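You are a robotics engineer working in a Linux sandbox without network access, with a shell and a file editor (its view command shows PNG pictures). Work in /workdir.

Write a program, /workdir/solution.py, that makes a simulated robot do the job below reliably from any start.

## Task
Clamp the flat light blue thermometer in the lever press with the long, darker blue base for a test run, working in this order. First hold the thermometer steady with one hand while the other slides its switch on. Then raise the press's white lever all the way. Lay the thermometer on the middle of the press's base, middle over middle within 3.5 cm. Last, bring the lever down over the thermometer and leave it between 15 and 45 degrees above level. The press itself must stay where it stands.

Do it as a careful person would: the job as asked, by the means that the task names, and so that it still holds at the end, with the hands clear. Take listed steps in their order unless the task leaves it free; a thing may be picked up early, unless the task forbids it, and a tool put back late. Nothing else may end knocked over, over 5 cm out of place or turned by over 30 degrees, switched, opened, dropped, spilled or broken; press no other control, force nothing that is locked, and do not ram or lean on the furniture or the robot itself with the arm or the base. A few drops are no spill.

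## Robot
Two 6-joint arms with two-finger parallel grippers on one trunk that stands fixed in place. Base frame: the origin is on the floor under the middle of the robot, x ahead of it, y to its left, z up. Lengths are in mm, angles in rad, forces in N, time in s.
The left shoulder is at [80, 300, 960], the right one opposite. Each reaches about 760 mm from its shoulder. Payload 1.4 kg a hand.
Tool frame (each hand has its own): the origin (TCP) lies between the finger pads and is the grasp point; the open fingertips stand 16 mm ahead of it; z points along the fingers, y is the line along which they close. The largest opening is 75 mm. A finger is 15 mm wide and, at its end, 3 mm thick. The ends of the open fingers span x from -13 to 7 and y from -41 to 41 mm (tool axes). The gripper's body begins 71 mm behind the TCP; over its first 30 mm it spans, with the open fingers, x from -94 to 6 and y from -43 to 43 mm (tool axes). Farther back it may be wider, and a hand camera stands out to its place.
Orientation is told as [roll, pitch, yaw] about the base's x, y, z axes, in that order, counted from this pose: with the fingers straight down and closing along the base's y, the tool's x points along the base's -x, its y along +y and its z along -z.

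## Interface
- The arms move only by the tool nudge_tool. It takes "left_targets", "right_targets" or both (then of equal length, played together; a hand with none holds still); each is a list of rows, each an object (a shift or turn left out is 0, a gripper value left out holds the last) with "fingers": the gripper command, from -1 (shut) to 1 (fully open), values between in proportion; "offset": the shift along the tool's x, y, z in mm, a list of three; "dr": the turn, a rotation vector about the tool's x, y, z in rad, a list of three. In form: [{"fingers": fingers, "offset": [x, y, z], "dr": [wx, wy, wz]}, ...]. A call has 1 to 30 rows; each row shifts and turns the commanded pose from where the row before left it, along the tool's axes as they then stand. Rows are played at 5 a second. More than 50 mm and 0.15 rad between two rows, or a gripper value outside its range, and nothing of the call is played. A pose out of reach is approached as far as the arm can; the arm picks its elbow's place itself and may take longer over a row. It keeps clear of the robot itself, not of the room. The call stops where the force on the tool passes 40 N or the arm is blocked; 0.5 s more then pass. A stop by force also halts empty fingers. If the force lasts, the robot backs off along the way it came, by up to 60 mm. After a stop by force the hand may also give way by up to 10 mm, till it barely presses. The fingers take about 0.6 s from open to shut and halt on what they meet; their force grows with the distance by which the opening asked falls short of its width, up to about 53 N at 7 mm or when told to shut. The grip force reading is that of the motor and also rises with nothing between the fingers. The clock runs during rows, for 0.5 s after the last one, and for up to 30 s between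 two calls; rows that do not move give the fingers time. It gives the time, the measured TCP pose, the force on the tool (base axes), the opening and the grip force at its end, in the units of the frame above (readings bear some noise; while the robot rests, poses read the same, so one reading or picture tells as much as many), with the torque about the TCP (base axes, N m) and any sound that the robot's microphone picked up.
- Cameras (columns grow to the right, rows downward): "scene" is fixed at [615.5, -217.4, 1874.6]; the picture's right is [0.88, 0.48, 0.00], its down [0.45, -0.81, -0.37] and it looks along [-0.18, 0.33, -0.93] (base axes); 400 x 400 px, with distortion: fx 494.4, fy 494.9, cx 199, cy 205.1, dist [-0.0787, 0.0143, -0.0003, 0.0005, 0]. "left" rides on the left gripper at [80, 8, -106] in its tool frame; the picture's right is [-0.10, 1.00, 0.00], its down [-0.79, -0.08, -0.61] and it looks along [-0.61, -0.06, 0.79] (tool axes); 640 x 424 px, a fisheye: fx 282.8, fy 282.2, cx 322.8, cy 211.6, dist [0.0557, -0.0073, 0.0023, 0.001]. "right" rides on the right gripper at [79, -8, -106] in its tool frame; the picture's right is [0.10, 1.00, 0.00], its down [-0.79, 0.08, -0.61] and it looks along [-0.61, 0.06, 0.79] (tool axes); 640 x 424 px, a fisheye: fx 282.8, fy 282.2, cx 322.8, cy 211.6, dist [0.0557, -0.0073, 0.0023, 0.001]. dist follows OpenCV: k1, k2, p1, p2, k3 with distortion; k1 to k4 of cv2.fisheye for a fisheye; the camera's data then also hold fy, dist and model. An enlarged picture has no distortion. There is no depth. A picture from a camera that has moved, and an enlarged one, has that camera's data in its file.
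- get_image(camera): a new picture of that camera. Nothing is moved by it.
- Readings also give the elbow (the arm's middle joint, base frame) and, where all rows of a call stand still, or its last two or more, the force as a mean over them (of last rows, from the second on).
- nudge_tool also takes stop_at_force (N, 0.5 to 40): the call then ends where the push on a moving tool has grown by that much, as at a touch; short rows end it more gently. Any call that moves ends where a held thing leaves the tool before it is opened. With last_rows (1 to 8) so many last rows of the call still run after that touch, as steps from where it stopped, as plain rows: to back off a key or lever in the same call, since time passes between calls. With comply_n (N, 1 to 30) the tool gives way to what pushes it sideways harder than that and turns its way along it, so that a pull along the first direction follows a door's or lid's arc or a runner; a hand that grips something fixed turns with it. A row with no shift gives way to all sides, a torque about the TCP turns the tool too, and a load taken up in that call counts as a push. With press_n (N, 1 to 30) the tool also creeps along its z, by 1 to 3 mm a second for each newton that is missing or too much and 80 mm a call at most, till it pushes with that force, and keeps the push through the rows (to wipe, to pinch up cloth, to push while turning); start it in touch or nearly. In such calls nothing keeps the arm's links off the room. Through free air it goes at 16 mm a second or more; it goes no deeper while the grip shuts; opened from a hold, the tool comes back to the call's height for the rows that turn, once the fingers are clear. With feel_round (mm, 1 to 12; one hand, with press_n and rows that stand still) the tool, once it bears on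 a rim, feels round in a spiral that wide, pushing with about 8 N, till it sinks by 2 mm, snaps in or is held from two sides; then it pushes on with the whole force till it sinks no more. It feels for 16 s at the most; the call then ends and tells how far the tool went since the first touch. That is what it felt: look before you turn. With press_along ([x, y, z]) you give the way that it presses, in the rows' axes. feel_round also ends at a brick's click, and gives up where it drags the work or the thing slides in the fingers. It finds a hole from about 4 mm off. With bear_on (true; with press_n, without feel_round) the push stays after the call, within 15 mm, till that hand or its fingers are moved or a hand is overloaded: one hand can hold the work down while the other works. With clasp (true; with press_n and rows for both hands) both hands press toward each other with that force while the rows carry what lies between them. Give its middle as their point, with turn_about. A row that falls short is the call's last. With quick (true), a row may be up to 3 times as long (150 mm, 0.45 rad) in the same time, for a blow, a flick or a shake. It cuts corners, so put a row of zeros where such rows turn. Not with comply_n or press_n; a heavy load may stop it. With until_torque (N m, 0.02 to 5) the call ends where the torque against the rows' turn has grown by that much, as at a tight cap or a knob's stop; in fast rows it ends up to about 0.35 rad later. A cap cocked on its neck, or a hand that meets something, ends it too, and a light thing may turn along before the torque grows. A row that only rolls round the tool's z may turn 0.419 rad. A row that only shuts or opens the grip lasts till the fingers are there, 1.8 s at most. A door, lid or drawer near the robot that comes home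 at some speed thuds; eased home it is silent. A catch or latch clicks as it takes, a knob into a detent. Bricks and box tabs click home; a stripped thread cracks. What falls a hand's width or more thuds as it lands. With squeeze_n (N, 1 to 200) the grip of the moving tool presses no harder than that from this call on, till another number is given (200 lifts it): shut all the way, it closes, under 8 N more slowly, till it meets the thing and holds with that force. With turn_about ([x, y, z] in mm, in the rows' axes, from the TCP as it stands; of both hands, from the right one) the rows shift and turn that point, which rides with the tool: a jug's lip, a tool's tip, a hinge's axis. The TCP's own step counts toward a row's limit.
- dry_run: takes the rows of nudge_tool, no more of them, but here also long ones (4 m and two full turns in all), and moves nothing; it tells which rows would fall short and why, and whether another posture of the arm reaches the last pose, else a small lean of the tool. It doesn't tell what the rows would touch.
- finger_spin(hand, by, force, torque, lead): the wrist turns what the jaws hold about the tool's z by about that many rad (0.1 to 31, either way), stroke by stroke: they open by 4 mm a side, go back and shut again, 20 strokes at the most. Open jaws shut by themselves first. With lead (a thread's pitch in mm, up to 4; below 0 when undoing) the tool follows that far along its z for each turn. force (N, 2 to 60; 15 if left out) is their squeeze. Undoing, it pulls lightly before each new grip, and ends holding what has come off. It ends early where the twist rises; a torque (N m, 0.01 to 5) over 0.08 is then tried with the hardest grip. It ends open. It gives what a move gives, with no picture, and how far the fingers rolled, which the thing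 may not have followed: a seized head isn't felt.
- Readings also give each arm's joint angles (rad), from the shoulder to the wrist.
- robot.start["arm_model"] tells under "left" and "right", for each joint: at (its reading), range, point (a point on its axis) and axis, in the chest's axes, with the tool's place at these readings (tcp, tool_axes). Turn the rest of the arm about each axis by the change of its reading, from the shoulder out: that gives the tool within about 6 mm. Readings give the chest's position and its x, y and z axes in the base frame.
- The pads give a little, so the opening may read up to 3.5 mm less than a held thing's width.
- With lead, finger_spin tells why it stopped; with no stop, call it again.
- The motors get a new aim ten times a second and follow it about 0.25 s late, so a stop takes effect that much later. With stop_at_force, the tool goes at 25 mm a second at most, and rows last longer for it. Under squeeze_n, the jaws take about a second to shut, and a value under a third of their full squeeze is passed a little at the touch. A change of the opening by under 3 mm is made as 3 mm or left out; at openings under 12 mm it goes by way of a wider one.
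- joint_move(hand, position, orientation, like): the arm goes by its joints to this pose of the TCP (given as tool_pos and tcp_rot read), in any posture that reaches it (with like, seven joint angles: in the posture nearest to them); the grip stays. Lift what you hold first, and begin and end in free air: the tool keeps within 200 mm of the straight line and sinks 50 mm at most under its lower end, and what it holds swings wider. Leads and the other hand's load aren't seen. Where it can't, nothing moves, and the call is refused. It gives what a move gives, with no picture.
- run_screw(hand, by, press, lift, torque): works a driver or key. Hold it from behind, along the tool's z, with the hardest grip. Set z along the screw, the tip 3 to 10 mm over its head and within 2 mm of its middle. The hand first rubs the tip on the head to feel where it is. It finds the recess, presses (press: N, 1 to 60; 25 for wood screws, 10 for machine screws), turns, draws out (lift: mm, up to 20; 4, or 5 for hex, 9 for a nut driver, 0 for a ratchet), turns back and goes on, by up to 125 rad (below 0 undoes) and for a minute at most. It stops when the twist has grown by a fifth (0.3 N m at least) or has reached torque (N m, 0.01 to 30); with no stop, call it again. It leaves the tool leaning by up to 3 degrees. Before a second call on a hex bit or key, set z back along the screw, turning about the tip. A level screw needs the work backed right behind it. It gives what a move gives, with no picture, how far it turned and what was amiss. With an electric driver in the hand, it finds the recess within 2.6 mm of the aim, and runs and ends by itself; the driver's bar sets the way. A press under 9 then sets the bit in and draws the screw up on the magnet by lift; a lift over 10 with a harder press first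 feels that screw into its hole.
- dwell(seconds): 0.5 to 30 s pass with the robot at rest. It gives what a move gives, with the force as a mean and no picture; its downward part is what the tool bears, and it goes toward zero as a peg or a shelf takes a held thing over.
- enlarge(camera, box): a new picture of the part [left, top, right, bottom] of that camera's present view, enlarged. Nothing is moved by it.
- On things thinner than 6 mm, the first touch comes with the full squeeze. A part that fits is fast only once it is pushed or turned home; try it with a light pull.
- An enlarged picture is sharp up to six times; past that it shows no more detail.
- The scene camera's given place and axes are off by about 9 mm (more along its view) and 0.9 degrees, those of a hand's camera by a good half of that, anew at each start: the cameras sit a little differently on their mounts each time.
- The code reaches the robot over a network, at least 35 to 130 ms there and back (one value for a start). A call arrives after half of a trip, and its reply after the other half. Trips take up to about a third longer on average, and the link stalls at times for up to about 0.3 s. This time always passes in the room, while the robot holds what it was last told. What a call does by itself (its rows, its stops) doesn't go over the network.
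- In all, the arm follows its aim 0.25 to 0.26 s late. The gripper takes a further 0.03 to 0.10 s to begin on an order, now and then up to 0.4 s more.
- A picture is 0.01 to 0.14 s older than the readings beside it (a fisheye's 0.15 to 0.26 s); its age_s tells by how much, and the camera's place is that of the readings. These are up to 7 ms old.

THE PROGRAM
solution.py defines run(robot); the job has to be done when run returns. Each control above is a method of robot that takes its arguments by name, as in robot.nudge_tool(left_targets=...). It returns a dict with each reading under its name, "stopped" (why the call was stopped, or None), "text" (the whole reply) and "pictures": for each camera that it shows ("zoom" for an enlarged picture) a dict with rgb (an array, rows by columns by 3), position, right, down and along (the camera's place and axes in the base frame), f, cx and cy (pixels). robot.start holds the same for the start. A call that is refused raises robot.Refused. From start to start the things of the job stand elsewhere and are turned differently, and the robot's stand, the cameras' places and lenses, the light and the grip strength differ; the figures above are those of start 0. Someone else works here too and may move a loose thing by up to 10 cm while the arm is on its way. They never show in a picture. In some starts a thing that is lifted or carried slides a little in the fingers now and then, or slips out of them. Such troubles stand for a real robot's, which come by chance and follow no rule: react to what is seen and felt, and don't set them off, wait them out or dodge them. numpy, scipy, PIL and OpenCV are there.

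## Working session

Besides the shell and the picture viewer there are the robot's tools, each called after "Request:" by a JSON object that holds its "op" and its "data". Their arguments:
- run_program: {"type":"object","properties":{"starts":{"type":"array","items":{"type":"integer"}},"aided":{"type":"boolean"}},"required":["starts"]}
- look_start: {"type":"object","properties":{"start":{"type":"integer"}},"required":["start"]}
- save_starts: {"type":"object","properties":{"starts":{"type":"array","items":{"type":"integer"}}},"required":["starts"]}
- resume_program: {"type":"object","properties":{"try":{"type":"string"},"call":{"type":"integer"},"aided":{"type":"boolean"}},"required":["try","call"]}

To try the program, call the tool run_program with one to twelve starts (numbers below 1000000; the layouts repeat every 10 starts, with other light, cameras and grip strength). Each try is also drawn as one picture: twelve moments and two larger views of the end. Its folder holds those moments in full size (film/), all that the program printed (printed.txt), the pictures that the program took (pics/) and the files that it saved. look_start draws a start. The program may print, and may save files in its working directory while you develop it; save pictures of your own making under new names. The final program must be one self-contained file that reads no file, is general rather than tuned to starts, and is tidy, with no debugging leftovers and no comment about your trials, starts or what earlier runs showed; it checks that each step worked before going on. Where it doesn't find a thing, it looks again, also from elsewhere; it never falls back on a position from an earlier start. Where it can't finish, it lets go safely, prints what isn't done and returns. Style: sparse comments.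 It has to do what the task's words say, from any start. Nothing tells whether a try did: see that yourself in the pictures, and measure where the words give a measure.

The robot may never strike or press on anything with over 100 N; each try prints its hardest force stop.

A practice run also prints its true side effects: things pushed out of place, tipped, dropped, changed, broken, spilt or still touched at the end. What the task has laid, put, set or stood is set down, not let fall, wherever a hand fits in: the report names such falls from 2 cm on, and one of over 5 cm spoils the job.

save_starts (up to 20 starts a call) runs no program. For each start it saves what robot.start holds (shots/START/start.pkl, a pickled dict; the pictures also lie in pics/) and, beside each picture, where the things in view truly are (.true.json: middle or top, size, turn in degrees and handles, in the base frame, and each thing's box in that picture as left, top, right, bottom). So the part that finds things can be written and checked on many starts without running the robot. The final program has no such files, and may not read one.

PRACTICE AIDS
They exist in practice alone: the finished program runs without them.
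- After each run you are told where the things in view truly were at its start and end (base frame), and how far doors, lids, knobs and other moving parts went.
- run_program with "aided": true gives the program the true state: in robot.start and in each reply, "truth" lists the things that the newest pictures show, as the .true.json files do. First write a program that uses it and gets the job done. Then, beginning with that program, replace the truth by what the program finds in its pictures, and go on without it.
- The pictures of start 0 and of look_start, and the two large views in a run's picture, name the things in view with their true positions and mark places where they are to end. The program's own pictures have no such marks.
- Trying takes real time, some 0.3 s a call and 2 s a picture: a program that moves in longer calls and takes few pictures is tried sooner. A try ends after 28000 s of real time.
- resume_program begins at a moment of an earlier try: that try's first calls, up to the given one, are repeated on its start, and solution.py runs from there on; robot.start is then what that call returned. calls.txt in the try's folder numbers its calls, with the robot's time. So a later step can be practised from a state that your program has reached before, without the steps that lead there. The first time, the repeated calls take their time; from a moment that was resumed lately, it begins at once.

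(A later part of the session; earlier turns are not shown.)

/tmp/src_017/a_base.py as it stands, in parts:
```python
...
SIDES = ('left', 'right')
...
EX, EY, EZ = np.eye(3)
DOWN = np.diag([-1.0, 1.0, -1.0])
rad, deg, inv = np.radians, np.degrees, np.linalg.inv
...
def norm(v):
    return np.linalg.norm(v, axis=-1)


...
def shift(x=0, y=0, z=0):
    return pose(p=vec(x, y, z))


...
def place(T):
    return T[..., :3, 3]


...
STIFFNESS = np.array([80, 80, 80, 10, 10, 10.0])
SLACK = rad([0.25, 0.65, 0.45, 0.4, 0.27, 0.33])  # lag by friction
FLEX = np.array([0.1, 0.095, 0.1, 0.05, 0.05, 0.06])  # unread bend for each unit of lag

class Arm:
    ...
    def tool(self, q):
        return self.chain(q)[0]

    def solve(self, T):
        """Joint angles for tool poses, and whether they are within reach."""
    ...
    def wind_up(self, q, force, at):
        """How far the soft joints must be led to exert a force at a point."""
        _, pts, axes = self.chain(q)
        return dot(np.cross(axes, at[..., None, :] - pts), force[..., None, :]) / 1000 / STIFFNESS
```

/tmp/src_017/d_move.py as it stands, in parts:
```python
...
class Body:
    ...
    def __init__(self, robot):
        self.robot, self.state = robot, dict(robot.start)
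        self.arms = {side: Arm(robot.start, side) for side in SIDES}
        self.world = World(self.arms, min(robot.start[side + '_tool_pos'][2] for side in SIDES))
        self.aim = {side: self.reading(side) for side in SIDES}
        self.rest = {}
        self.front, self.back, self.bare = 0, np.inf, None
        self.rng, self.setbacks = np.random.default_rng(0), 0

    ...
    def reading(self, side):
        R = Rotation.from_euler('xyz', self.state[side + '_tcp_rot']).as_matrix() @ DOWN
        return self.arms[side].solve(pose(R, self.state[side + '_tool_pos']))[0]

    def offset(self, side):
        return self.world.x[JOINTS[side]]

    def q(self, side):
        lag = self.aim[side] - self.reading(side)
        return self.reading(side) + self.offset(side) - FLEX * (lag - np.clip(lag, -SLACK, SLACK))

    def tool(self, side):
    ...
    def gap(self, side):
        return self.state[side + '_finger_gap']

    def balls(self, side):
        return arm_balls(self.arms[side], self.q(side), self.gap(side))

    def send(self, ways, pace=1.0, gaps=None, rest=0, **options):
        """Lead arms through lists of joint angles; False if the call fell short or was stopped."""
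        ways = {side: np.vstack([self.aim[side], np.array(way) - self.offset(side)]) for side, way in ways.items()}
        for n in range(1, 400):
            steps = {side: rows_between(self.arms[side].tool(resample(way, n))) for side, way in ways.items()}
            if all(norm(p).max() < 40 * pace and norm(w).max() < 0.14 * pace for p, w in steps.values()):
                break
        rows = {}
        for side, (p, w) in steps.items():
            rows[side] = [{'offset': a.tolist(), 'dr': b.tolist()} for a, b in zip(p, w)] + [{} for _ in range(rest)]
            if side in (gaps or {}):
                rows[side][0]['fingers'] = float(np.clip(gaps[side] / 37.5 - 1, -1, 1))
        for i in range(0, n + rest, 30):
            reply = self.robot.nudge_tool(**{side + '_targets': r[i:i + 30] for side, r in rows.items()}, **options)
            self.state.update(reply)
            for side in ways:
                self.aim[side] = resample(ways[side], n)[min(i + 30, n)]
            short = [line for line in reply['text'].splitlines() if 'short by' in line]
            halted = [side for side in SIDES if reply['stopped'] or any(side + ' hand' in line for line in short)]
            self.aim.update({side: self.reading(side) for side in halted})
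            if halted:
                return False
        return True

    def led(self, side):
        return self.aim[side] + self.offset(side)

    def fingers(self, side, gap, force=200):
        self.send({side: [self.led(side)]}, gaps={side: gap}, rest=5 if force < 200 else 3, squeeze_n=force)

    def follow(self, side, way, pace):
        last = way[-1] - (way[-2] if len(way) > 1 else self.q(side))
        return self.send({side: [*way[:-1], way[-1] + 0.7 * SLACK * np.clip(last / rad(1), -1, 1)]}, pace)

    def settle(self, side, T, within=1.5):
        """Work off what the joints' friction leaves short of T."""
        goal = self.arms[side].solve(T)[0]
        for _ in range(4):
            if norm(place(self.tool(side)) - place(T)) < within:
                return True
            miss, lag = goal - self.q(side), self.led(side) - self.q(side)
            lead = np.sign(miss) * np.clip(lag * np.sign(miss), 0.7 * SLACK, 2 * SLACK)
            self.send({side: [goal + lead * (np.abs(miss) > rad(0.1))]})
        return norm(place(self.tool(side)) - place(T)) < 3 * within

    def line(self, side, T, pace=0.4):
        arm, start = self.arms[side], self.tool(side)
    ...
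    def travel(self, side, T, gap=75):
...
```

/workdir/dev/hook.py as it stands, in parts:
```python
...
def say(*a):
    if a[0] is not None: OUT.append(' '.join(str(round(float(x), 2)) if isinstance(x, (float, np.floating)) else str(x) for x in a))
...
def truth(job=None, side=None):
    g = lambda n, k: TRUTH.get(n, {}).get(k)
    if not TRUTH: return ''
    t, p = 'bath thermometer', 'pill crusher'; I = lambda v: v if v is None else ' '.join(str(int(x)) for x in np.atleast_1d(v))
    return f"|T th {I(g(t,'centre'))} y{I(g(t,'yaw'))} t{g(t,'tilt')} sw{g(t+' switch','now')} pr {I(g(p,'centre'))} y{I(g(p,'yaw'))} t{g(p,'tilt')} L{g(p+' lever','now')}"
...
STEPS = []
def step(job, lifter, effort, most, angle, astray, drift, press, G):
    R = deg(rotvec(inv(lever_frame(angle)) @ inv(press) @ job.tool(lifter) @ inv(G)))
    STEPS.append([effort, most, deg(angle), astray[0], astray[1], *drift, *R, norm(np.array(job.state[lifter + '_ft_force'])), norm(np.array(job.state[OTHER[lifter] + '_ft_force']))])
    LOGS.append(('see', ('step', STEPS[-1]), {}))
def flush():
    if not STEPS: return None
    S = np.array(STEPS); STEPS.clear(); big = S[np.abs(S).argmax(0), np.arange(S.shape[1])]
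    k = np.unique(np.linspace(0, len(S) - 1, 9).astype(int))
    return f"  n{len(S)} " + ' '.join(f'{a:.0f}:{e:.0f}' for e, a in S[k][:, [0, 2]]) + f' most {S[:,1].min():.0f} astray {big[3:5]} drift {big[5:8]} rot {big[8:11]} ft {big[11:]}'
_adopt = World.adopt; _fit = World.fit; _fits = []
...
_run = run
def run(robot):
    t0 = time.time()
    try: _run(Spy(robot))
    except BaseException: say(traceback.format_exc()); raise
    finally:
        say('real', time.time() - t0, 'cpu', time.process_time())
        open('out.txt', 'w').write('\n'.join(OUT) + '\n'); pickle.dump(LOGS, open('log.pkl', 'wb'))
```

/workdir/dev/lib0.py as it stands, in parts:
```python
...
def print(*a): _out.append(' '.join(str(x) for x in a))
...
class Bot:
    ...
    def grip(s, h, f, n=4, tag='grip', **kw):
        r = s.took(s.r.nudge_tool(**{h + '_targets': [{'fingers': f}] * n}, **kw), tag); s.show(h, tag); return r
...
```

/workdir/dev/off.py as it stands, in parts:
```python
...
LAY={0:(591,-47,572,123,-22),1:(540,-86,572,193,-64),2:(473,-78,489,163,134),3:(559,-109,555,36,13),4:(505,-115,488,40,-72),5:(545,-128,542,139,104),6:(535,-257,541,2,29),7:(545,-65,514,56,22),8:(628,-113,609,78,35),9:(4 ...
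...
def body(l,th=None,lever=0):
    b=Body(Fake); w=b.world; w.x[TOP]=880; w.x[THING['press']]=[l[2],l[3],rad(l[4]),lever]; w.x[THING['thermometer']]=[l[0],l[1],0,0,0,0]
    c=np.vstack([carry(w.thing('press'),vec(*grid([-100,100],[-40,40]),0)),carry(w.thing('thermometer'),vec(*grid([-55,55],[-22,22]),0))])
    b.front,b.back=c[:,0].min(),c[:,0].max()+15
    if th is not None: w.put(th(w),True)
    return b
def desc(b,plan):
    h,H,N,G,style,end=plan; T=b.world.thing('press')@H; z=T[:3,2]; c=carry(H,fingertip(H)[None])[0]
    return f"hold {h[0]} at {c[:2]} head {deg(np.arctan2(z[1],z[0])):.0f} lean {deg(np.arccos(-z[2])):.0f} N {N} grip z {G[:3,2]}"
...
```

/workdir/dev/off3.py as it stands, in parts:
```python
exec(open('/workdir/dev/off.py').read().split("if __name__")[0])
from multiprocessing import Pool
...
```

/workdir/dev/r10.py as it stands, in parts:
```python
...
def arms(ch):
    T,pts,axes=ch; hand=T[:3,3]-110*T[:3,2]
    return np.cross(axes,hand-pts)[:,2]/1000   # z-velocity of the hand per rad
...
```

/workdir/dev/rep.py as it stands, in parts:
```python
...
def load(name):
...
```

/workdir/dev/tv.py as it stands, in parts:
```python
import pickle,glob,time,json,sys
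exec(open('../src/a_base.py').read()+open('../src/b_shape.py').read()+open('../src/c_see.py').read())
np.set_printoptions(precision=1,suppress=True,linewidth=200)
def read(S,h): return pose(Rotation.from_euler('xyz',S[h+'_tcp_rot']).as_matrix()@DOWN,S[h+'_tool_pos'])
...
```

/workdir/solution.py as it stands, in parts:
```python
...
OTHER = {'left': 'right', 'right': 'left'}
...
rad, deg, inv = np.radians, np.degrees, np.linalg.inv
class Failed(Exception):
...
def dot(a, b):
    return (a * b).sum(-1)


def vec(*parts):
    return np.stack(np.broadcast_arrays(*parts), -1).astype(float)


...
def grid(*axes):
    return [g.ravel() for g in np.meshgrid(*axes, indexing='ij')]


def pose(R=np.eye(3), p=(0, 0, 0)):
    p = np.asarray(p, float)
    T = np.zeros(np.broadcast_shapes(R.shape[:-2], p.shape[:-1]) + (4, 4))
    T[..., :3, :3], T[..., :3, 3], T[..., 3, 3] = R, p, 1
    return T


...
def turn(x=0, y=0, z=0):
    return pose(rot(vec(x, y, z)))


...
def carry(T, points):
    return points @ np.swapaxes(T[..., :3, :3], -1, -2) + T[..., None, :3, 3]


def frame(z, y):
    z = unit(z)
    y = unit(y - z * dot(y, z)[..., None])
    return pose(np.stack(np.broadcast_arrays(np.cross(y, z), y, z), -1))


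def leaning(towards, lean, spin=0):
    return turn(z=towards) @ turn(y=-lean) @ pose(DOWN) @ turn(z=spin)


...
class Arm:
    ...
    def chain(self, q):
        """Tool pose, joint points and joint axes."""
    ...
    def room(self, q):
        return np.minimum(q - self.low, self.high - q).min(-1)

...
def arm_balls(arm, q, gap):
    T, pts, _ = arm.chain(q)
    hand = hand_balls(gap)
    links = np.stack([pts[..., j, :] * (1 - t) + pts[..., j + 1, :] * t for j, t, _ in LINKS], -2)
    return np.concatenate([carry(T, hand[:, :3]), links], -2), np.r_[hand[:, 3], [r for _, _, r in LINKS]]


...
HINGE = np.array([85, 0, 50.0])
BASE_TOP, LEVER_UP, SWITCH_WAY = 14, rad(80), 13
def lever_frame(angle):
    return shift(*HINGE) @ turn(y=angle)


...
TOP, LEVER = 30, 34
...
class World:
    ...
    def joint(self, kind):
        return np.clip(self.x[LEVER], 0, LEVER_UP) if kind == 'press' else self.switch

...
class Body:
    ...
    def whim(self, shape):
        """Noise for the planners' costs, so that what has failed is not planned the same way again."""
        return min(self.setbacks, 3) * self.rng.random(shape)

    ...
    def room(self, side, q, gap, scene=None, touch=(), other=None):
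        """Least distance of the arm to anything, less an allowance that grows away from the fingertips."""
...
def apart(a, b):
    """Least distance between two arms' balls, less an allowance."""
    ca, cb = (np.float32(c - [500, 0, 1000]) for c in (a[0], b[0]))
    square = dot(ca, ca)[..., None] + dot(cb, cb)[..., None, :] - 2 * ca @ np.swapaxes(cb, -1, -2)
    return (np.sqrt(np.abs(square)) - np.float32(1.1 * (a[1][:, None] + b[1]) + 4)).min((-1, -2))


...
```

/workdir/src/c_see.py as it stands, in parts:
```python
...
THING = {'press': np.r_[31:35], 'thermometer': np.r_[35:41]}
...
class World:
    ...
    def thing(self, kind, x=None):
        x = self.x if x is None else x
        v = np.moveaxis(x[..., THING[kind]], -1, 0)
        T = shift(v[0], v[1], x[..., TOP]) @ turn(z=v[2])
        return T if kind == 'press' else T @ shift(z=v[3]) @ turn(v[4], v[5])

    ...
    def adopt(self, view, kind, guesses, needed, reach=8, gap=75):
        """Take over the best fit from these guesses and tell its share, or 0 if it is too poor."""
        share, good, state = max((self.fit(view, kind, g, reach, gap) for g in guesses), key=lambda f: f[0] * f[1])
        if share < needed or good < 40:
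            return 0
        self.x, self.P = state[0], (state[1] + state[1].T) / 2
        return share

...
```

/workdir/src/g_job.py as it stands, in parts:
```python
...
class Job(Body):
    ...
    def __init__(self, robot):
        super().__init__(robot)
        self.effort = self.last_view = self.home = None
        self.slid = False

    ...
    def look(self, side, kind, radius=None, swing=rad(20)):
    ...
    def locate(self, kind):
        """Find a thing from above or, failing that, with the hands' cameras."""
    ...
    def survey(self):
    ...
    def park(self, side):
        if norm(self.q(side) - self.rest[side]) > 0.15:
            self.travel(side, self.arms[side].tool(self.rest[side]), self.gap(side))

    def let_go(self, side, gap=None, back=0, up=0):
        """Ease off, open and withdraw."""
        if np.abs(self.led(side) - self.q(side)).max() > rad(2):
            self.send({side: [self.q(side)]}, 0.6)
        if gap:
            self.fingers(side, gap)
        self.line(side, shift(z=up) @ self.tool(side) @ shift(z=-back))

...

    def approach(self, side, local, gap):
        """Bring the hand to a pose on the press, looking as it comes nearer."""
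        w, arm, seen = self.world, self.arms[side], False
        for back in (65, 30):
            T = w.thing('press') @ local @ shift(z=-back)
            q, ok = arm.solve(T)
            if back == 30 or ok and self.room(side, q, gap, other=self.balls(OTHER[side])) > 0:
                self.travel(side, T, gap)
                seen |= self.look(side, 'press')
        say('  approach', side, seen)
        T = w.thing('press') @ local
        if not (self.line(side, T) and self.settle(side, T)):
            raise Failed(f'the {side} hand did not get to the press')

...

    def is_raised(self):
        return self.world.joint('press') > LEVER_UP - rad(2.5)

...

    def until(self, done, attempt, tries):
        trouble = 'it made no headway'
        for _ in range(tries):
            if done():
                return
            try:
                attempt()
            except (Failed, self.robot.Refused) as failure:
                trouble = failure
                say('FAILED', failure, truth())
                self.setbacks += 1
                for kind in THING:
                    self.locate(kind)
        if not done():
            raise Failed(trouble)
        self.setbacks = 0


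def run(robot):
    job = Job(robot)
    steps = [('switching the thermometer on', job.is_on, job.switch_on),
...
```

```bash
cd /workdir; cp -r src /tmp/src_024; python - <<'E'
import re
def sub(f,a,b,n=1):
    s=open(f).read(); assert s.count(a)>=1,(f,a); open(f,'w').write(s.replace(a,b) if n==0 else s.replace(a,b,n))
A='src/a_base.py'
sub(A,"SLACK = rad([0.25, 0.65, 0.45, 0.4, 0.27, 0.33])  # lag by friction\n",
"SLACK = rad([0.2, 0.1, 0.2, 0.28, 0.27, 0.3])  # lag by friction with no load\nHEFT = np.array([0, 29, 21, 7, 7, 7])  # the weight that each joint carries, as if it hung from the hand\n")
sub(A,"""/ 1000 / STIFFNESS
""","""/ 1000 / STIFFNESS

    def drag(self, q, lead=0):
        \"\"\"How far friction lets the joints lag; it grows with their load.\"\"\"
        return SLACK + 0.08 * np.abs(HEFT * self.wind_up(q, EZ, place(self.tool(q) @ shift(z=-110))) + lead)
""")
D='src/d_move.py'
sub(D,"""        self.rest = {}
""","""        self.rest, self.adrift = {}, set(SIDES)
""")
sub(D,"""        lag = self.aim[side] - self.reading(side)
        return self.reading(side) + self.offset(side) - FLEX * (lag - np.clip(lag, -SLACK, SLACK))
""","""        read = self.reading(side)
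        lag, drag = self.aim[side] - read, self.arms[side].drag(read)
        return read + self.offset(side) - FLEX * (lag - np.clip(lag, -drag, drag))
""")
sub(D,"""            if halted:
                return False
        return True
""","""            self.adrift.update(halted)
            if halted:
                return False
        return True

    def restate(self, side):
        \"\"\"Give the aim as an absolute pose; after a halt it is known only roughly.\"\"\"
        T = self.arms[side].tool(self.aim[side])
        angles = Rotation.from_matrix(T[:3, :3] @ DOWN).as_euler('xyz')
        self.state.update(self.robot.joint_move(hand=side, position=place(T).tolist(), orientation=angles.tolist(),
                                                like=list(self.state[side + '_joint angles'])))
        self.adrift.discard(side)
""")
sub(D,"way[-1] + 0.7 * SLACK * np.clip(last / rad(1), -1, 1)]}, pace)","way[-1] + self.arms[side].drag(way[-1]) * np.clip(last / rad(1), -1, 1)]}, pace)")
sub(D,"""        goal = self.arms[side].solve(T)[0]
        for _ in range(4):
            if norm(place(self.tool(side)) - place(T)) < within:
                return True
            miss, lag = goal - self.q(side), self.led(side) - self.q(side)
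            lead = np.sign(miss) * np.clip(lag * np.sign(miss), 0.7 * SLACK, 2 * SLACK)
            self.send({side: [goal + lead * (np.abs(miss) > rad(0.1))]})
        return norm(place(self.tool(side)) - place(T)) < 3 * within
""","""        goal = self.arms[side].solve(T)[0]
        drag = self.arms[side].drag(goal)
        for _ in range(5):
            if norm(place(self.tool(side)) - place(T)) < within:
                return True
            miss, lag = goal - self.q(side), self.led(side) - self.q(side)
            lead = np.sign(miss) * np.clip(lag * np.sign(miss), 0.6 * drag, 3 * drag)
            self.send({side: [np.where(np.abs(miss) > rad(0.1), goal + lead, self.led(side))]})
        return norm(place(self.tool(side)) - place(T)) < 3.5 * within
""")
C='src/c_see.py'
sub(C,"if share < needed or good < 40:","if share < needed or good < (40 if self.P[THING['press'][0], THING['press'][0]] > 900 or kind != 'press' else 30):")
E
python - <<'E'
import pickle
s=pickle.load(open('/workdir/shots/3/start.pkl','rb')); print([k for k in s]); print(s['left_joint angles'])
E
grep -n "joint_move" runs/02[0-2]*/solution.py | cut -c1-300 | head -3
```

```text
['stopped', 'text', 't', 'left_tool_pos', 'left_tcp_rot', 'left_ft_force', 'left_ft_torque', 'left_finger_gap', 'left_grasp_force', 'left_joint angles', 'left_elbow', 'right_tool_pos', 'right_tcp_rot', 'right_ft_force', 'right_ft_torque', 'right_finger_gap', 'right_grasp_force', 'right_joint angles', 'right_elbow', 'chest position', 'chest axes', 'pictures', 'arm_model']
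[0.003, 0.466, 0.0, 1.628, 1.044, 1.566, -0.005]
```

```bash
cd /workdir; grep -n "joint_move" runs/01[89]*/solution.py | cut -c1-300 | head -3; python - <<'E'
def sub(f,a,b,n=1):
    s=open(f).read(); assert s.count(a)>=1,(f,a); open(f,'w').write(s.replace(a,b) if n==0 else s.replace(a,b,n))
sub('src/c_see.py',"good < (40 if self.P[THING['press'][0], THING['press'][0]] > 900 or kind != 'press' else 30):","good < min(40, 66 * needed):")
E
cat > src/e_lever.py <<'E'


# ---------------------------------------------------------------- planning the lever

GRIP_RADIUS, LEVER_GAP, PRESS_WEIGHT, COUNTER_FRICTION = 171, 46, 7, 0.2
EFFORTS = np.arange(4, 31, 2.0)
# slant: how far the force on the lever may be turned from its arc toward the vertical; spots: where the base is held
Style = namedtuple('Style', 'sign slant spots')
STYLES = [Style(1, 0, [-82, -70, -56, -40]), Style(1, rad(25), [-70, -56, -40, -24]),
          Style(-1, rad(33), [-74, -58]), Style(-1, rad(10), [31, 38])]
Stroke = namedtuple('Stroke', 'holder hold weight friction grip style end')


def strain(arm, q, lead):
    """Above 1, leading the joints by this much is more than the arm allows."""
    T, pts, axes = arm.chain(q)
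    swing = (lead[..., None] * axes).sum(-2)
    way = (lead[..., None] * np.cross(axes, place(T)[..., None, :] - pts)).sum(-2)
    within = (arm.room(q + lead) > 0.03) & ((q + lead)[..., 2] > 0.25)
    return np.where(within, np.maximum(norm(way) / 185, norm(swing) / rad(36)), 9)


def lever_load(angle, style):
    """Grip point, and the force there for each newton along the arc."""
    L = lever_frame(angle)
    slant = np.clip(np.minimum(angle, LEVER_UP - angle) if style.sign > 0 else angle, 0, style.slant)
    return place(L @ shift(-GRIP_RADIUS)), style.sign * (L[..., :3, 2] - np.tan(slant)[..., None] * L[..., :3, 0])


def answer(force, weight, friction):
    """The holding hand's force: down, and against the lever's level force as far as its friction allows."""
    return vec(-np.clip(0.8 * force[..., 0], -friction * weight, friction * weight), 0, -weight)


def stands(point, force, spot, brace):
    """Whether the press neither tips nor slides under the two hands' forces."""
    total = force + brace - PRESS_WEIGHT * EZ
    moment = np.cross(point, force) + np.cross(spot, brace)
    load = -total[..., 2]
    push = np.hypot(total[..., 0], moment[..., 2] / 100)
    return (np.abs(moment[..., 0]) < 30 * load) & (np.abs(moment[..., 1]) < 88 * load) & (push < COUNTER_FRICTION * load)


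def fingertip(T):
    """The lowest point of the shut fingers, in the tool frame."""
    slope = -T[..., 2, 0]
    return vec(-3 + 8 * np.clip(slope / 0.15, -1, 1), 3 * np.clip(-T[..., 2, 1] / 0.15, -1, 1), 16)


def holds(body, side, angles, style):
    """Ways to hold the base down: poses in the press's frame, joint angles, weights, frictions, and the efforts allowed."""
    arm, press = body.arms[side], body.world.thing('press')
    x, y, towards, lean, spin = grid(style.spots, np.arange(-21, 22, 7), rad(np.arange(0, 360, 15)),
                                     rad([10, 18, 25, 32, 38, 48, 54, 60]), rad([-115, -90, -60, -30, 0, 30, 60, 90, 115]))
    spot, R = vec(x, y, BASE_TOP), leaning(towards, lean, spin)
    T = pose(p=spot) @ R @ pose(p=-fingertip(R))
    q, ok = arm.solve(press @ T)
    keep = ok & (q[:, 2] > 0.5) & arm.solve(press @ T @ shift(z=-40))[1]
    T, q, spot, towards, lean, spin = (v[keep] for v in (T, q, spot, towards, lean, spin))
    friction = np.where(lean < rad(40), 0.55, 0.15)  # leaning further, the fingers touch with their smooth sides
    down, across = (arm.wind_up(q, f, carry(press, spot)) for f in (-EZ, -style.sign * press[:3, 0]))
    weight = np.zeros(len(q))
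    for newtons in range(8, 33, 2):
        worst = np.maximum(strain(arm, q, newtons * down), strain(arm, q, newtons * (down + friction[:, None] * across)))
        weight[(worst < 1) & (newtons * np.hypot(1, friction) < 33)] = newtons
    effort, free = np.zeros((len(q), len(angles))), np.zeros(len(q), bool)
    hovering = arm.solve(shift(z=2) @ press @ T)[0]
    for k in np.argsort(angles):
        point, force = lever_load(angles[k], style)
        force = EFFORTS[:, None] * force
        able = stands(point, force, spot[:, None], answer(force, weight[:, None], friction[:, None]))
        i = np.flatnonzero(~free & able.any(1))
        free[i] = body.room(side, hovering[i], 0, body.scene(angles[k])) > 0
        effort[:, k] = (able * EFFORTS).max(1) * free
    rank = effort.sum(1) / np.maximum((effort > 0).sum(1), 1) + 0.1 * weight - 0.5 * np.abs(q[:, 4]) + body.whim(len(q))
    order = np.argsort(-rank)
    order = order[effort[order].max(1) > 0]
    kinds = vec(spot[:, 0], np.round(towards / rad(30)), np.round(spin / rad(60)), friction, np.minimum((effort == 0).sum(1), 2))
    best = order[np.sort(np.unique(kinds[order], axis=0, return_index=True)[1])][:350]
    return T[best], q[best], weight[best], friction[best], effort[best]


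def lever_grips(body, side, angles, style):
    """Grips on the lever in its own frame, with joint angles, the effort allowed and the awkwardness at each angle."""
    arm, press = body.arms[side], body.world.thing('press')
    roll, pitch, flip = grid(rad(np.arange(-120, 121, 15)), rad(np.arange(-60, 106, 15)), [0, np.pi])
    G = shift(-GRIP_RADIUS) @ turn(x=roll) @ turn(y=-pitch) @ pose(DOWN) @ turn(z=flip) @ shift(5, 0, -1)
    T = press @ lever_frame(angles) @ G[:, None]
    q, ok = arm.solve(T)
    back, back_ok = arm.solve(T @ shift(z=-35))
    ok &= back_ok & (q[..., 2] > 0.5)
    for k, angle in enumerate(angles):
        i, scene = np.flatnonzero(ok[:, k]), body.scene(angle)
        ok[i, k] = np.minimum(body.room(side, q[i, k], LEVER_GAP, scene), body.room(side, back[i, k], LEVER_GAP, scene)) > 1
    G, q, roll, ok = (v[ok.any(1)] for v in (G, q, roll, ok))
    point, force = lever_load(angles, style)
    lead = arm.wind_up(q, force @ press[:3, :3].T, carry(press, point))
    rate = (arm.solve(press @ lever_frame(angles + 0.01 * style.sign) @ G[:, None])[0] - q) / 0.01
    drag = arm.drag(q, 14 * lead) * np.sign(rate)
    loss = dot(drag * STIFFNESS, rate) * 1000 / GRIP_RADIUS
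    effort = np.max([newtons * (strain(arm, q, newtons * lead + 2 * drag) < 1) for newtons in EFFORTS], 0)
    awkward = 0.12 * loss + 6 * np.maximum(np.abs(q[..., 4]) - 1, 0) + (np.abs(np.sin(roll)) + 2 * body.whim(len(G)))[:, None]
    return G, q, (effort - 0.15 * loss) * ok, awkward


def plan_stroke(body, start, end, needed):
    """The first of up to three strokes that take the lever from start to end with the most force in hand."""
    angles = np.linspace(start, end, max(2, int(np.ceil(abs(end - start) / rad(10.5))) + 1))
    options = {}
    for holder, style in [(side, style) for side in SIDES for style in STYLES if style.sign * (end - start) > 0]:
        lifter = OTHER[holder]
        G, ql, lifted, awkward = lever_grips(body, lifter, angles, style)
        g, k = np.nonzero(lifted > 0)
        if not len(g):
            continue
        lifting = arm_balls(body.arms[lifter], ql[g, k], LEVER_GAP)
        jumps = np.abs(np.diff(ql, axis=1)).max(-1) > rad(45)
        for H, qh, weight, friction, held in zip(*holds(body, holder, angles, style)):
            space = np.full(lifted.shape, -1.0)
            space[g, k] = apart(lifting, arm_balls(body.arms[holder], qh, 0))
            power = np.minimum(lifted, held)
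            value = np.minimum(power, needed) + 0.2 * power + 0.15 * np.minimum(space, 20) - awkward
            value[(space < 0) | (power <= 0)] = -np.inf
            for i in range(len(angles)):
                for j in range(i + 1, len(angles)):
                    least = np.where(jumps[:, i:j].any(1), -np.inf, value[:, i:j + 1].min(1))
                    if least.max() > options.get((i, j), (-np.inf,))[0]:
                        options[i, j] = least.max(), Stroke(holder, H, weight, friction, G[least.argmax()], style, angles[j]), power[least.argmax(), i:j + 1].min(), awkward[least.argmax(), i:j + 1].max(), space[least.argmax(), i:j + 1].min()
    last = len(angles) - 1
    cuts = [(0, last)] + [(0, i, last) for i in range(1, last)]
    cuts += [(0, i, j, last) for i in range(1, last) for j in range(i + 1, last)]

    def worth(cut):
        values = [options.get(part, (-30,))[0] for part in zip(cut, cut[1:])]
        return min(values) + 0.2 * np.mean(values) - 2 * len(values) - 100 * (cut[:2] not in options)

    cut = max(cuts, key=worth)
    if cut[:2] not in options:
        raise Failed('the lever is out of reach for two hands')
    plan_stroke.info = ' '.join(f'[{deg(angles[j]):.0f}{o[1].holder[0]} p{o[2]:.0f} a{o[3]:.1f} s{o[4]:.0f} W{o[1].weight:.0f}{"+" if o[1].friction > .3 else "-"} sl{deg(o[1].style.slant):.0f}]' if o else '[none]' for i, j in zip(cut, cut[1:]) for o in [options.get((i, j))])
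    return options[cut[:2]][1]
E
python - <<'E'
s=open('/workdir/dev/off.py').read()
s=s[:s.index('def desc')]+'''def desc(b,p):
    H=p.hold; T=b.world.thing('press')@H; z=T[:3,2]; c=carry(H,fingertip(H)[None])[0]
    return f"at {c[0]:.0f},{c[1]:.0f} lean {deg(np.arccos(-z[2])):.0f} gz {p.grip[:3,2]}"
if __name__=='__main__':
  for k,l in LAY.items():
    t0=time.time(); b=body(l,lambda w:shift(500,-260,880))
    if sys.argv[1]=='up': p=plan_stroke(b,0,LEVER_UP,22); print(k,'UP',plan_stroke.info,desc(b,p),round(time.time()-t0))
    else: b=body(l,lambda w:w.thing('press')@shift(-15,0,14)@turn(z=1.57),LEVER_UP); p=plan_stroke(b,LEVER_UP,rad(33),20); print(k,'DN',plan_stroke.info,desc(b,p),round(time.time()-t0))
'''
open('/workdir/dev/off.py','w').write(s)
E
export OMP_NUM_THREADS=1; python dev/off.py up > /tmp/up.txt 2>&1 & python dev/off.py dn > /tmp/dn.txt 2>&1; wait; cat /tmp/up.txt /tmp/dn.txt
```

```text
runs/018_start203/solution.py:1437:    # joint_move semantics
runs/018_start203/solution.py:1441:            rep = robot.joint_move(hand=side, position=place(T).tolist(), orientation=Rotation.from_matrix(T[:3, :3] @ DOWN.T).as_euler('xyz').tolist())
0 UP [30l p18 a3.3 s6 W26+ sl0] [40l p19 a5.6 s8 W26+ sl0] [80l p17 a2.7 s20 W26+ sl0] at -40,14 lean 38 gz [ 0.   0.9 -0.5] 19
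1 UP [40r p12 a4.3 s4 W14- sl25] [80l p10 a2.3 s29 W32- sl0] at -56,-14 lean 54 gz [ 0.5  0.6 -0.6] 13
2 UP [30r p18 a3.6 s3 W18- sl25] [80r p14 a2.8 s13 W20+ sl25] at -70,7 lean 54 gz [-0.5  0.2 -0.8] 24
3 UP [40r p22 a3.7 s4 W28- sl25] [80r p18 a4.2 s11 W24+ sl0] at -56,-7 lean 48 gz [ 0.  -1.  -0.3] 26
4 UP [30l p18 a2.0 s0 W32- sl0] [80l p20 a2.3 s28 W28+ sl0] at -82,0 lean 60 gz [-0.3  0.5 -0.8] 28
5 UP [40r p16 a2.2 s2 W22- sl25] [80r p14 a2.2 s8 W18+ sl0] at -24,14 lean 60 gz [-0.5 -0.2 -0.8] 18
6 UP [30r p22 a2.5 s8 W28- sl25] [50r p22 a2.7 s15 W26+ sl0] [80r p20 a2.1 s43 W26+ sl0] at -40,-7 lean 48 gz [-0.3 -0.8 -0.5] 26
7 UP [40r p22 a2.5 s9 W30- sl25] [80r p18 a2.7 s15 W24+ sl0] at -56,-7 lean 54 gz [ 0.  -1.  -0.3] 32
8 UP [30r p20 a3.1 s1 W22- sl25] [50r p16 a2.6 s13 W18+ sl0] [80r p16 a2.3 s15 W20+ sl0] at -70,-7 lean 60 gz [-0.3 -0.8 -0.5] 17
9 UP [20l p24 a3.8 s6 W26- sl25] [80r p20 a2.4 s2 W26+ sl0] at -56,7 lean 54 gz [ 0.9  0.4 -0.3] 32
0 DN [61l p17 a2.4 s24 W26+ sl10] [33r p19 a3.6 s3 W22- sl33] at 31,7 lean 38 gz [-0.3  1.  -0. ] 5
1 DN [61l p13 a1.3 s13 W18+ sl10] [33r p14 a2.0 s15 W12- sl33] at 31,0 lean 38 gz [-0.5  0.6 -0.6] 5
2 DN [33r p18 a1.3 s10 W20+ sl33] at -58,14 lean 38 gz [ 0.  0. -1.] 8
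3 DN [61l p20 a2.6 s58 W24+ sl10] [33r p21 a3.0 s28 W32- sl33] at 31,7 lean 38 gz [0.  0.9 0.5] 6
4 DN [52l p20 a1.7 s15 W24+ sl10] [33r p28 a2.2 s23 W18+ sl10] at 31,-7 lean 38 gz [ 0.3  0.5 -0.8] 9
5 DN [61r p18 a1.4 s63 W22+ sl33] [33r p19 a3.4 s26 W22+ sl33] at -58,21 lean 32 gz [ 0.3 -0.2 -0.9] 6
6 DN [52r p19 a2.8 s25 W22+ sl10] [33r p21 a2.0 s27 W26- sl33] at 31,0 lean 38 gz [ 0.  -1.  -0.3] 7
7 DN [61l p23 a2.5 s43 W28+ sl10] [33r p23 a2.8 s27 W30- sl33] at 31,7 lean 32 gz [0.  0.9 0.5] 9
8 DN [52r p15 a1.8 s21 W22+ sl33] [33r p19 a2.6 s30 W24- sl33] at -58,7 lean 25 gz [-0.3 -1.  -0. ] 4
9 DN [52r p21 a1.8 s39 W28+ sl33] [33r p23 a1.3 s29 W30- sl33] at -58,-14 lean 25 gz [ 0.5 -0.6 -0.6] 10
```

```bash
cd /workdir; cat > dev/off4.py <<'E'
import sys; sys.argv.append('x')
exec(open('/workdir/dev/off.py').read().split("if __name__")[0])
np.set_printoptions(precision=0)
for k in map(int,sys.argv[1].split(',')):
    b=body(LAY[k],lambda w:shift(500,-260,880)); angles=rad(np.arange(0,81,10.))
    for side in SIDES:
        for st in STYLES[:2]:
            H,qh,W,fr,held=holds(b,side,angles,st); G,ql,lifted,awk=lever_grips(b,side,angles,st)
            hi=fr>.3
            print(k,side[0],int(deg(st.slant)),'hold+',held[hi].max(0,initial=0),'W',W[hi].max(initial=0),'hold-',held[~hi].max(0,initial=0),'lift',lifted.max(0,initial=0))
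E
OMP_NUM_THREADS=1 python dev/off4.py 1,2,5,8
```

```text
1 l 0 hold+ [22. 26. 26. 24. 24. 24. 22. 22. 20.] W 28.0 hold- [30. 30. 22. 18. 14. 14. 12. 12. 12.] lift [29. 30. 29. 29. 28. 28. 27. 25. 28.]
1 l 25 hold+ [22. 24. 24. 24. 24. 22. 22. 22. 20.] W 28.0 hold- [30. 30. 30. 30. 24. 18. 14. 12. 12.] lift [29. 30. 29. 29. 28. 27. 26. 22. 28.]
1 r 0 hold+ [0. 0. 0. 0. 0. 0. 0. 0. 0.] W 0.0 hold- [14. 14. 10.  8.  6.  6.  6.  6.  6.] lift [ 9. 10. 11.  9. 10. 12. 15. 19. 21.]
1 r 25 hold+ [0. 0. 0. 0. 0. 0. 0. 0. 0.] W 0.0 hold- [14. 14. 14. 14. 12.  8.  6.  6.  6.] lift [ 9. 10.  9.  7.  8. 10. 11. 17. 21.]
2 l 0 hold+ [28. 28. 26. 24. 24. 24. 22. 22. 20.] W 28.0 hold- [30. 30. 22. 18. 14. 14. 12. 12. 12.] lift [29. 29. 29. 29. 29. 29. 29. 29. 29.]
2 l 25 hold+ [28. 28. 28. 28. 24. 22. 22. 22. 20.] W 28.0 hold- [30. 30. 30. 30. 24. 18. 14. 12. 12.] lift [29. 29. 26. 24. 26. 27. 29. 29. 29.]
2 r 0 hold+ [16. 20. 18. 18. 16. 16. 16. 14. 16.] W 22.0 hold- [20. 20. 14. 12. 10. 10.  8.  8.  8.] lift [13. 15. 20. 22. 23. 23. 23. 25. 23.]
2 r 25 hold+ [18. 18. 18. 18. 18. 16. 16. 16. 16.] W 22.0 hold- [20. 20. 20. 18. 16. 12. 10.  8.  8.] lift [13. 13. 18. 17. 17. 19. 21. 24. 23.]
5 l 0 hold+ [26. 28. 26. 24. 24. 24. 22. 22. 20.] W 28.0 hold- [28. 28. 22. 18. 14. 14. 12. 12. 12.] lift [25. 28. 28. 27. 28. 29. 29. 29. 29.]
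5 l 25 hold+ [26. 28. 26. 28. 24. 22. 22. 22. 20.] W 28.0 hold- [28. 28. 30. 30. 22. 16. 14. 12. 12.] lift [25. 28. 26. 27. 28. 25. 28. 28. 29.]
5 r 0 hold+ [20. 20. 18. 18. 16. 16. 14. 14. 14.] W 18.0 hold- [22. 24. 16. 12. 10. 10.  8.  8.  8.] lift [23. 23. 24. 23. 20. 19. 20. 20. 21.]
5 r 25 hold+ [18. 18. 18. 18. 18. 16. 16. 14. 14.] W 18.0 hold- [22. 22. 22. 20. 18. 12. 10.  8.  8.] lift [23. 23. 22. 19. 17. 15. 17. 19. 21.]
8 l 0 hold+ [20. 24. 22. 24. 22. 22. 22. 20. 20.] W 28.0 hold- [28. 28. 20. 16. 14. 12. 12. 10. 10.] lift [28. 27. 29. 29. 29. 27. 22. 25. 24.]
8 l 25 hold+ [18. 22. 22. 22. 22. 20. 20. 20. 20.] W 28.0 hold- [28. 28. 26. 26. 22. 16. 14. 12. 10.] lift [28. 28. 27. 23. 24. 25. 19. 21. 24.]
8 r 0 hold+ [12. 20. 18. 18. 18. 18. 16. 16. 16.] W 20.0 hold- [26. 24. 18. 14. 12. 10. 10.  8.  8.] lift [26. 26. 28. 28. 24. 26. -0. -0. -0.]
8 r 25 hold+ [12. 16. 18. 18. 18. 16. 16. 14. 14.] W 18.0 hold- [22. 22. 22. 22. 18. 12. 10.  8.  8.] lift [26. 26. 24. 21. 18. 19. -0. -0. -0.]
```

```bash
cd /workdir; python - <<'E'
def sub(f,a,b,n=1):
    s=open(f).read(); assert s.count(a)>=1,(f,a); open(f,'w').write(s.replace(a,b) if n==0 else s.replace(a,b,n))
G='src/g_job.py'
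sub('src/d_move.py',"""orientation=angles.tolist(),
                                                like=list(self.state[side + '_joint angles'])))""","""orientation=angles.tolist()))""")
sub(G,"self.effort = self.last_view = self.home = None","self.effort = self.last_view = None")
sub(G,"""            self.travel(side, self.arms[side].tool(self.rest[side]), self.gap(side))
""","""            self.travel(side, self.arms[side].tool(self.rest[side]), self.gap(side))
        if side in self.adrift:
            self.restate(side)
""")
s=open(G).read()
a=s.index("    def approach(self"); b=s.index("    def is_raised(self")
s=s[:a]+'''    def approach(self, side, local, gap, free_standing=False):
        """Bring the hand to a pose on the press, looking as it comes nearer."""
        w, arm = self.world, self.arms[side]
        for back in (65, 30):
            T = w.thing('press') @ local @ shift(z=-back)
            q, ok = arm.solve(T)
            if back == 30 or ok and self.room(side, q, gap, other=self.balls(OTHER[side])) > 0:
                self.travel(side, T, gap)
                seen = self.look(side, 'press')
        say('  approach', side, seen)
        if free_standing and not (seen or self.look('scene', 'press')):
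            raise Failed('the press is not where it was')
        T = w.thing('press') @ local
        if not (self.line(side, T) and self.settle(side, T)):
            say('  miss', place(inv(w.thing('press')) @ self.tool(side)) - place(local), deg(self.led(side) - self.q(side)))
            raise Failed(f'the {side} hand did not get to the press')

    def push(self, side, q, force, at):
        return q + (1 + FLEX) * self.arms[side].wind_up(q, force, at)

    def tip(self, side):
        T = self.tool(side)
        return carry(T, fingertip(T)[None])[0]

    def hold_down(self, side, H, weight):
        """Rest the shut fingers on the base and bear on it."""
        self.approach(side, shift(z=3) @ H, 0, True)
        self.line(side, shift(z=-8) @ self.tool(side), 0.2)
        touch = self.tip(side)
        bears = self.send({side: [self.push(side, self.q(side), -weight * EZ, touch)]}, 0.6)
        say('  hold', carry(inv(self.world.thing('press')), np.array([touch, self.tip(side)])).ravel(), self.state[side + '_ft_force'], truth())
        if not bears or self.tip(side)[2] < self.world.top + 6 or norm(self.tip(side) - touch) > 14:
            raise Failed('the holding hand found no footing on the base')

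    def lead_lever(self, plan):
        """Take the gripped lever round in small steps, with the force it needs and the holding hand's answer."""
        w, holder, lifter, sign = self.world, plan.holder, OTHER[plan.holder], plan.style.sign
        press, angle = w.thing('press'), w.joint('press')
        axes, arm = press[:3, :3], self.arms[lifter]
        G = inv(press @ lever_frame(angle)) @ self.tool(lifter)
        held, spot = self.q(holder), self.tip(holder)
        effort, lead, stuck = max((self.effort or 0) - 5, 1), rad(1.5), 0
        try:
            for _ in range(80):
                ahead = angle + sign * lead
                point, force = lever_load(ahead, plan.style)
                q, now = arm.solve(press @ lever_frame(np.array([ahead, angle])) @ G)[0]
                efforts = np.arange(0, 29, 0.5)[:, None]
                wound = efforts * (self.push(lifter, q, axes @ force, carry(press, point[None])[0]) - q)
                pulls = q + wound + arm.drag(q, wound) * np.clip((q - now) / rad(0.4), -1, 1)
                most = (efforts[:, 0] * (strain(arm, now, pulls - now) < 1.05)).max()
                effort = min(effort, most)
                brace = self.push(holder, held, axes @ answer(effort * force, plan.weight, plan.friction), spot)
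                if not self.send({holder: [brace], lifter: [pulls[round(2 * effort)]]}, 0.2):
                    raise Failed('the arms were stopped at the lever')
                drift = (self.tip(holder) - spot) @ axes
                p = carry(inv(press), place(self.tool(lifter))[None])[0] - drift * [sign * drift[0] > 0, 1, 0] - HINGE
                was, angle = angle, np.arctan2(p[2], -p[0]) - np.arctan2(G[2, 3], -G[0, 3])
                w.x[LEVER] = angle
                astray = carry(inv(lever_frame(angle)), (p + HINGE)[None])[0] - place(G)
                say(step(self, lifter, effort, most, angle, astray, drift, press, G))
                if norm(drift[:2]) > 9 or abs(drift[2]) > 7 or norm(astray) > 15 or self.gap(lifter) < 8:
                    raise Failed('the press or the grip gave way')
                gain = deg(sign * (angle - was))
                stuck = stuck + 1 if gain < 0.5 else 0
                if gain > 1.5 or stuck and effort > (self.effort or 12) and angle < rad(73):
                    self.effort = effort
                if plan.end < LEVER_UP - 0.01 and sign * (plan.end - angle) < rad(1.5):
                    return
                if sign > 0 and (angle > LEVER_UP + rad(2) or angle > LEVER_UP - rad(4) and stuck > 1):
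                    return
                if stuck > 3 and effort >= most:
                    raise Failed('the lever did not give')
                effort = max(effort + (2 if stuck else np.clip(deg(lead) - gain - 0.5, -2, 1.5)), 0)
                lead = rad(np.clip(min(gain + 1.2, deg(sign * (plan.end - angle))), 1.5, 4))
        finally:
            say(flush())
            self.send({holder: [self.push(holder, self.q(holder), -0.5 * plan.weight * EZ, spot)], lifter: [self.q(lifter)]}, 0.5)

    def stroke(self, goal):
        w = self.world
        for side in SIDES:
            self.park(side)
        plan = plan_stroke(self, w.joint('press'), goal, 20 if self.effort is None else self.effort + 7)
        lifter = OTHER[plan.holder]
        say('STROKE', deg(w.joint('press')), plan_stroke.info, 'gz', plan.grip[:3, 2], 'hz', plan.hold[:3, 2])
        try:
            self.hold_down(plan.holder, plan.hold, plan.weight)
            try:
                self.approach(lifter, lever_frame(w.joint('press')) @ plan.grip, LEVER_GAP)
                self.fingers(lifter, 0, 45)
                say('  grip', self.gap(lifter), truth())
                if not 9 < self.gap(lifter) < 27:
                    raise Failed('the grip missed the lever')
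                self.lead_lever(plan)
            finally:
                self.let_go(lifter, LEVER_GAP, back=35)
                self.park(lifter)
        finally:
            self.let_go(plan.holder, back=35, up=8)
            w.P[THING['press'][:3], THING['press'][:3]] += np.square([3, 3, 0.03])
        self.locate('press')
        say('  END', deg(w.joint('press')), truth())

'''+s[b:]
a=s.index("    def until(self"); b=s.index("def run(robot)")
s=s[:a]+'''    def until(self, done, attempt, tries):
        trouble, lost = 'it made no headway', False
        for left in range(tries, -1, -1):
            try:
                for kind in THING if lost else ():
                    self.locate(kind)
                lost = False
                if done():
                    self.setbacks = 0
                    return
                if left:
                    attempt()
            except (Failed, self.robot.Refused) as failure:
                trouble, lost = failure, True
                say('FAILED', failure, truth())
                self.setbacks += 1
        raise Failed(trouble)


'''+s[b:]
open(G,'w').write(s)
E
cat > dev/x5.py <<'E'


def run(robot):
    job = Job(robot)
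    try:
        job.survey()
        job.until(job.is_raised, lambda: job.stroke(LEVER_UP), 7)
        job.until(job.is_lowered, lambda: job.stroke(rad(32)), 5)
    except Failed as failure:
        print('Not done', failure)
    say('FINAL', truth())
E
python - <<'E'
s=open('/workdir/dev/hook.py').read()
s=s.replace("norm(np.array(job.state[OTHER[lifter] + '_ft_force']))])\n","norm(np.array(job.state[OTHER[lifter] + '_ft_force']))])\n    STEPS[-1] += [TRUTH.get('pill crusher', {}).get('tilt', 0), TRUTH.get('pill crusher lever', {}).get('now', 0) - deg(angle)]\n")
s=s.replace("ft {big[11:]}'","ft {big[11:13].round()} tilt {big[13]:.0f} dL {big[14]:.0f}'")
open('/workdir/dev/hook.py','w').write(s)
E
cat src/[a-g]_*.py dev/x5.py dev/hook.py > solution.py; python -c "import solution"
```

```text
(no output)
```

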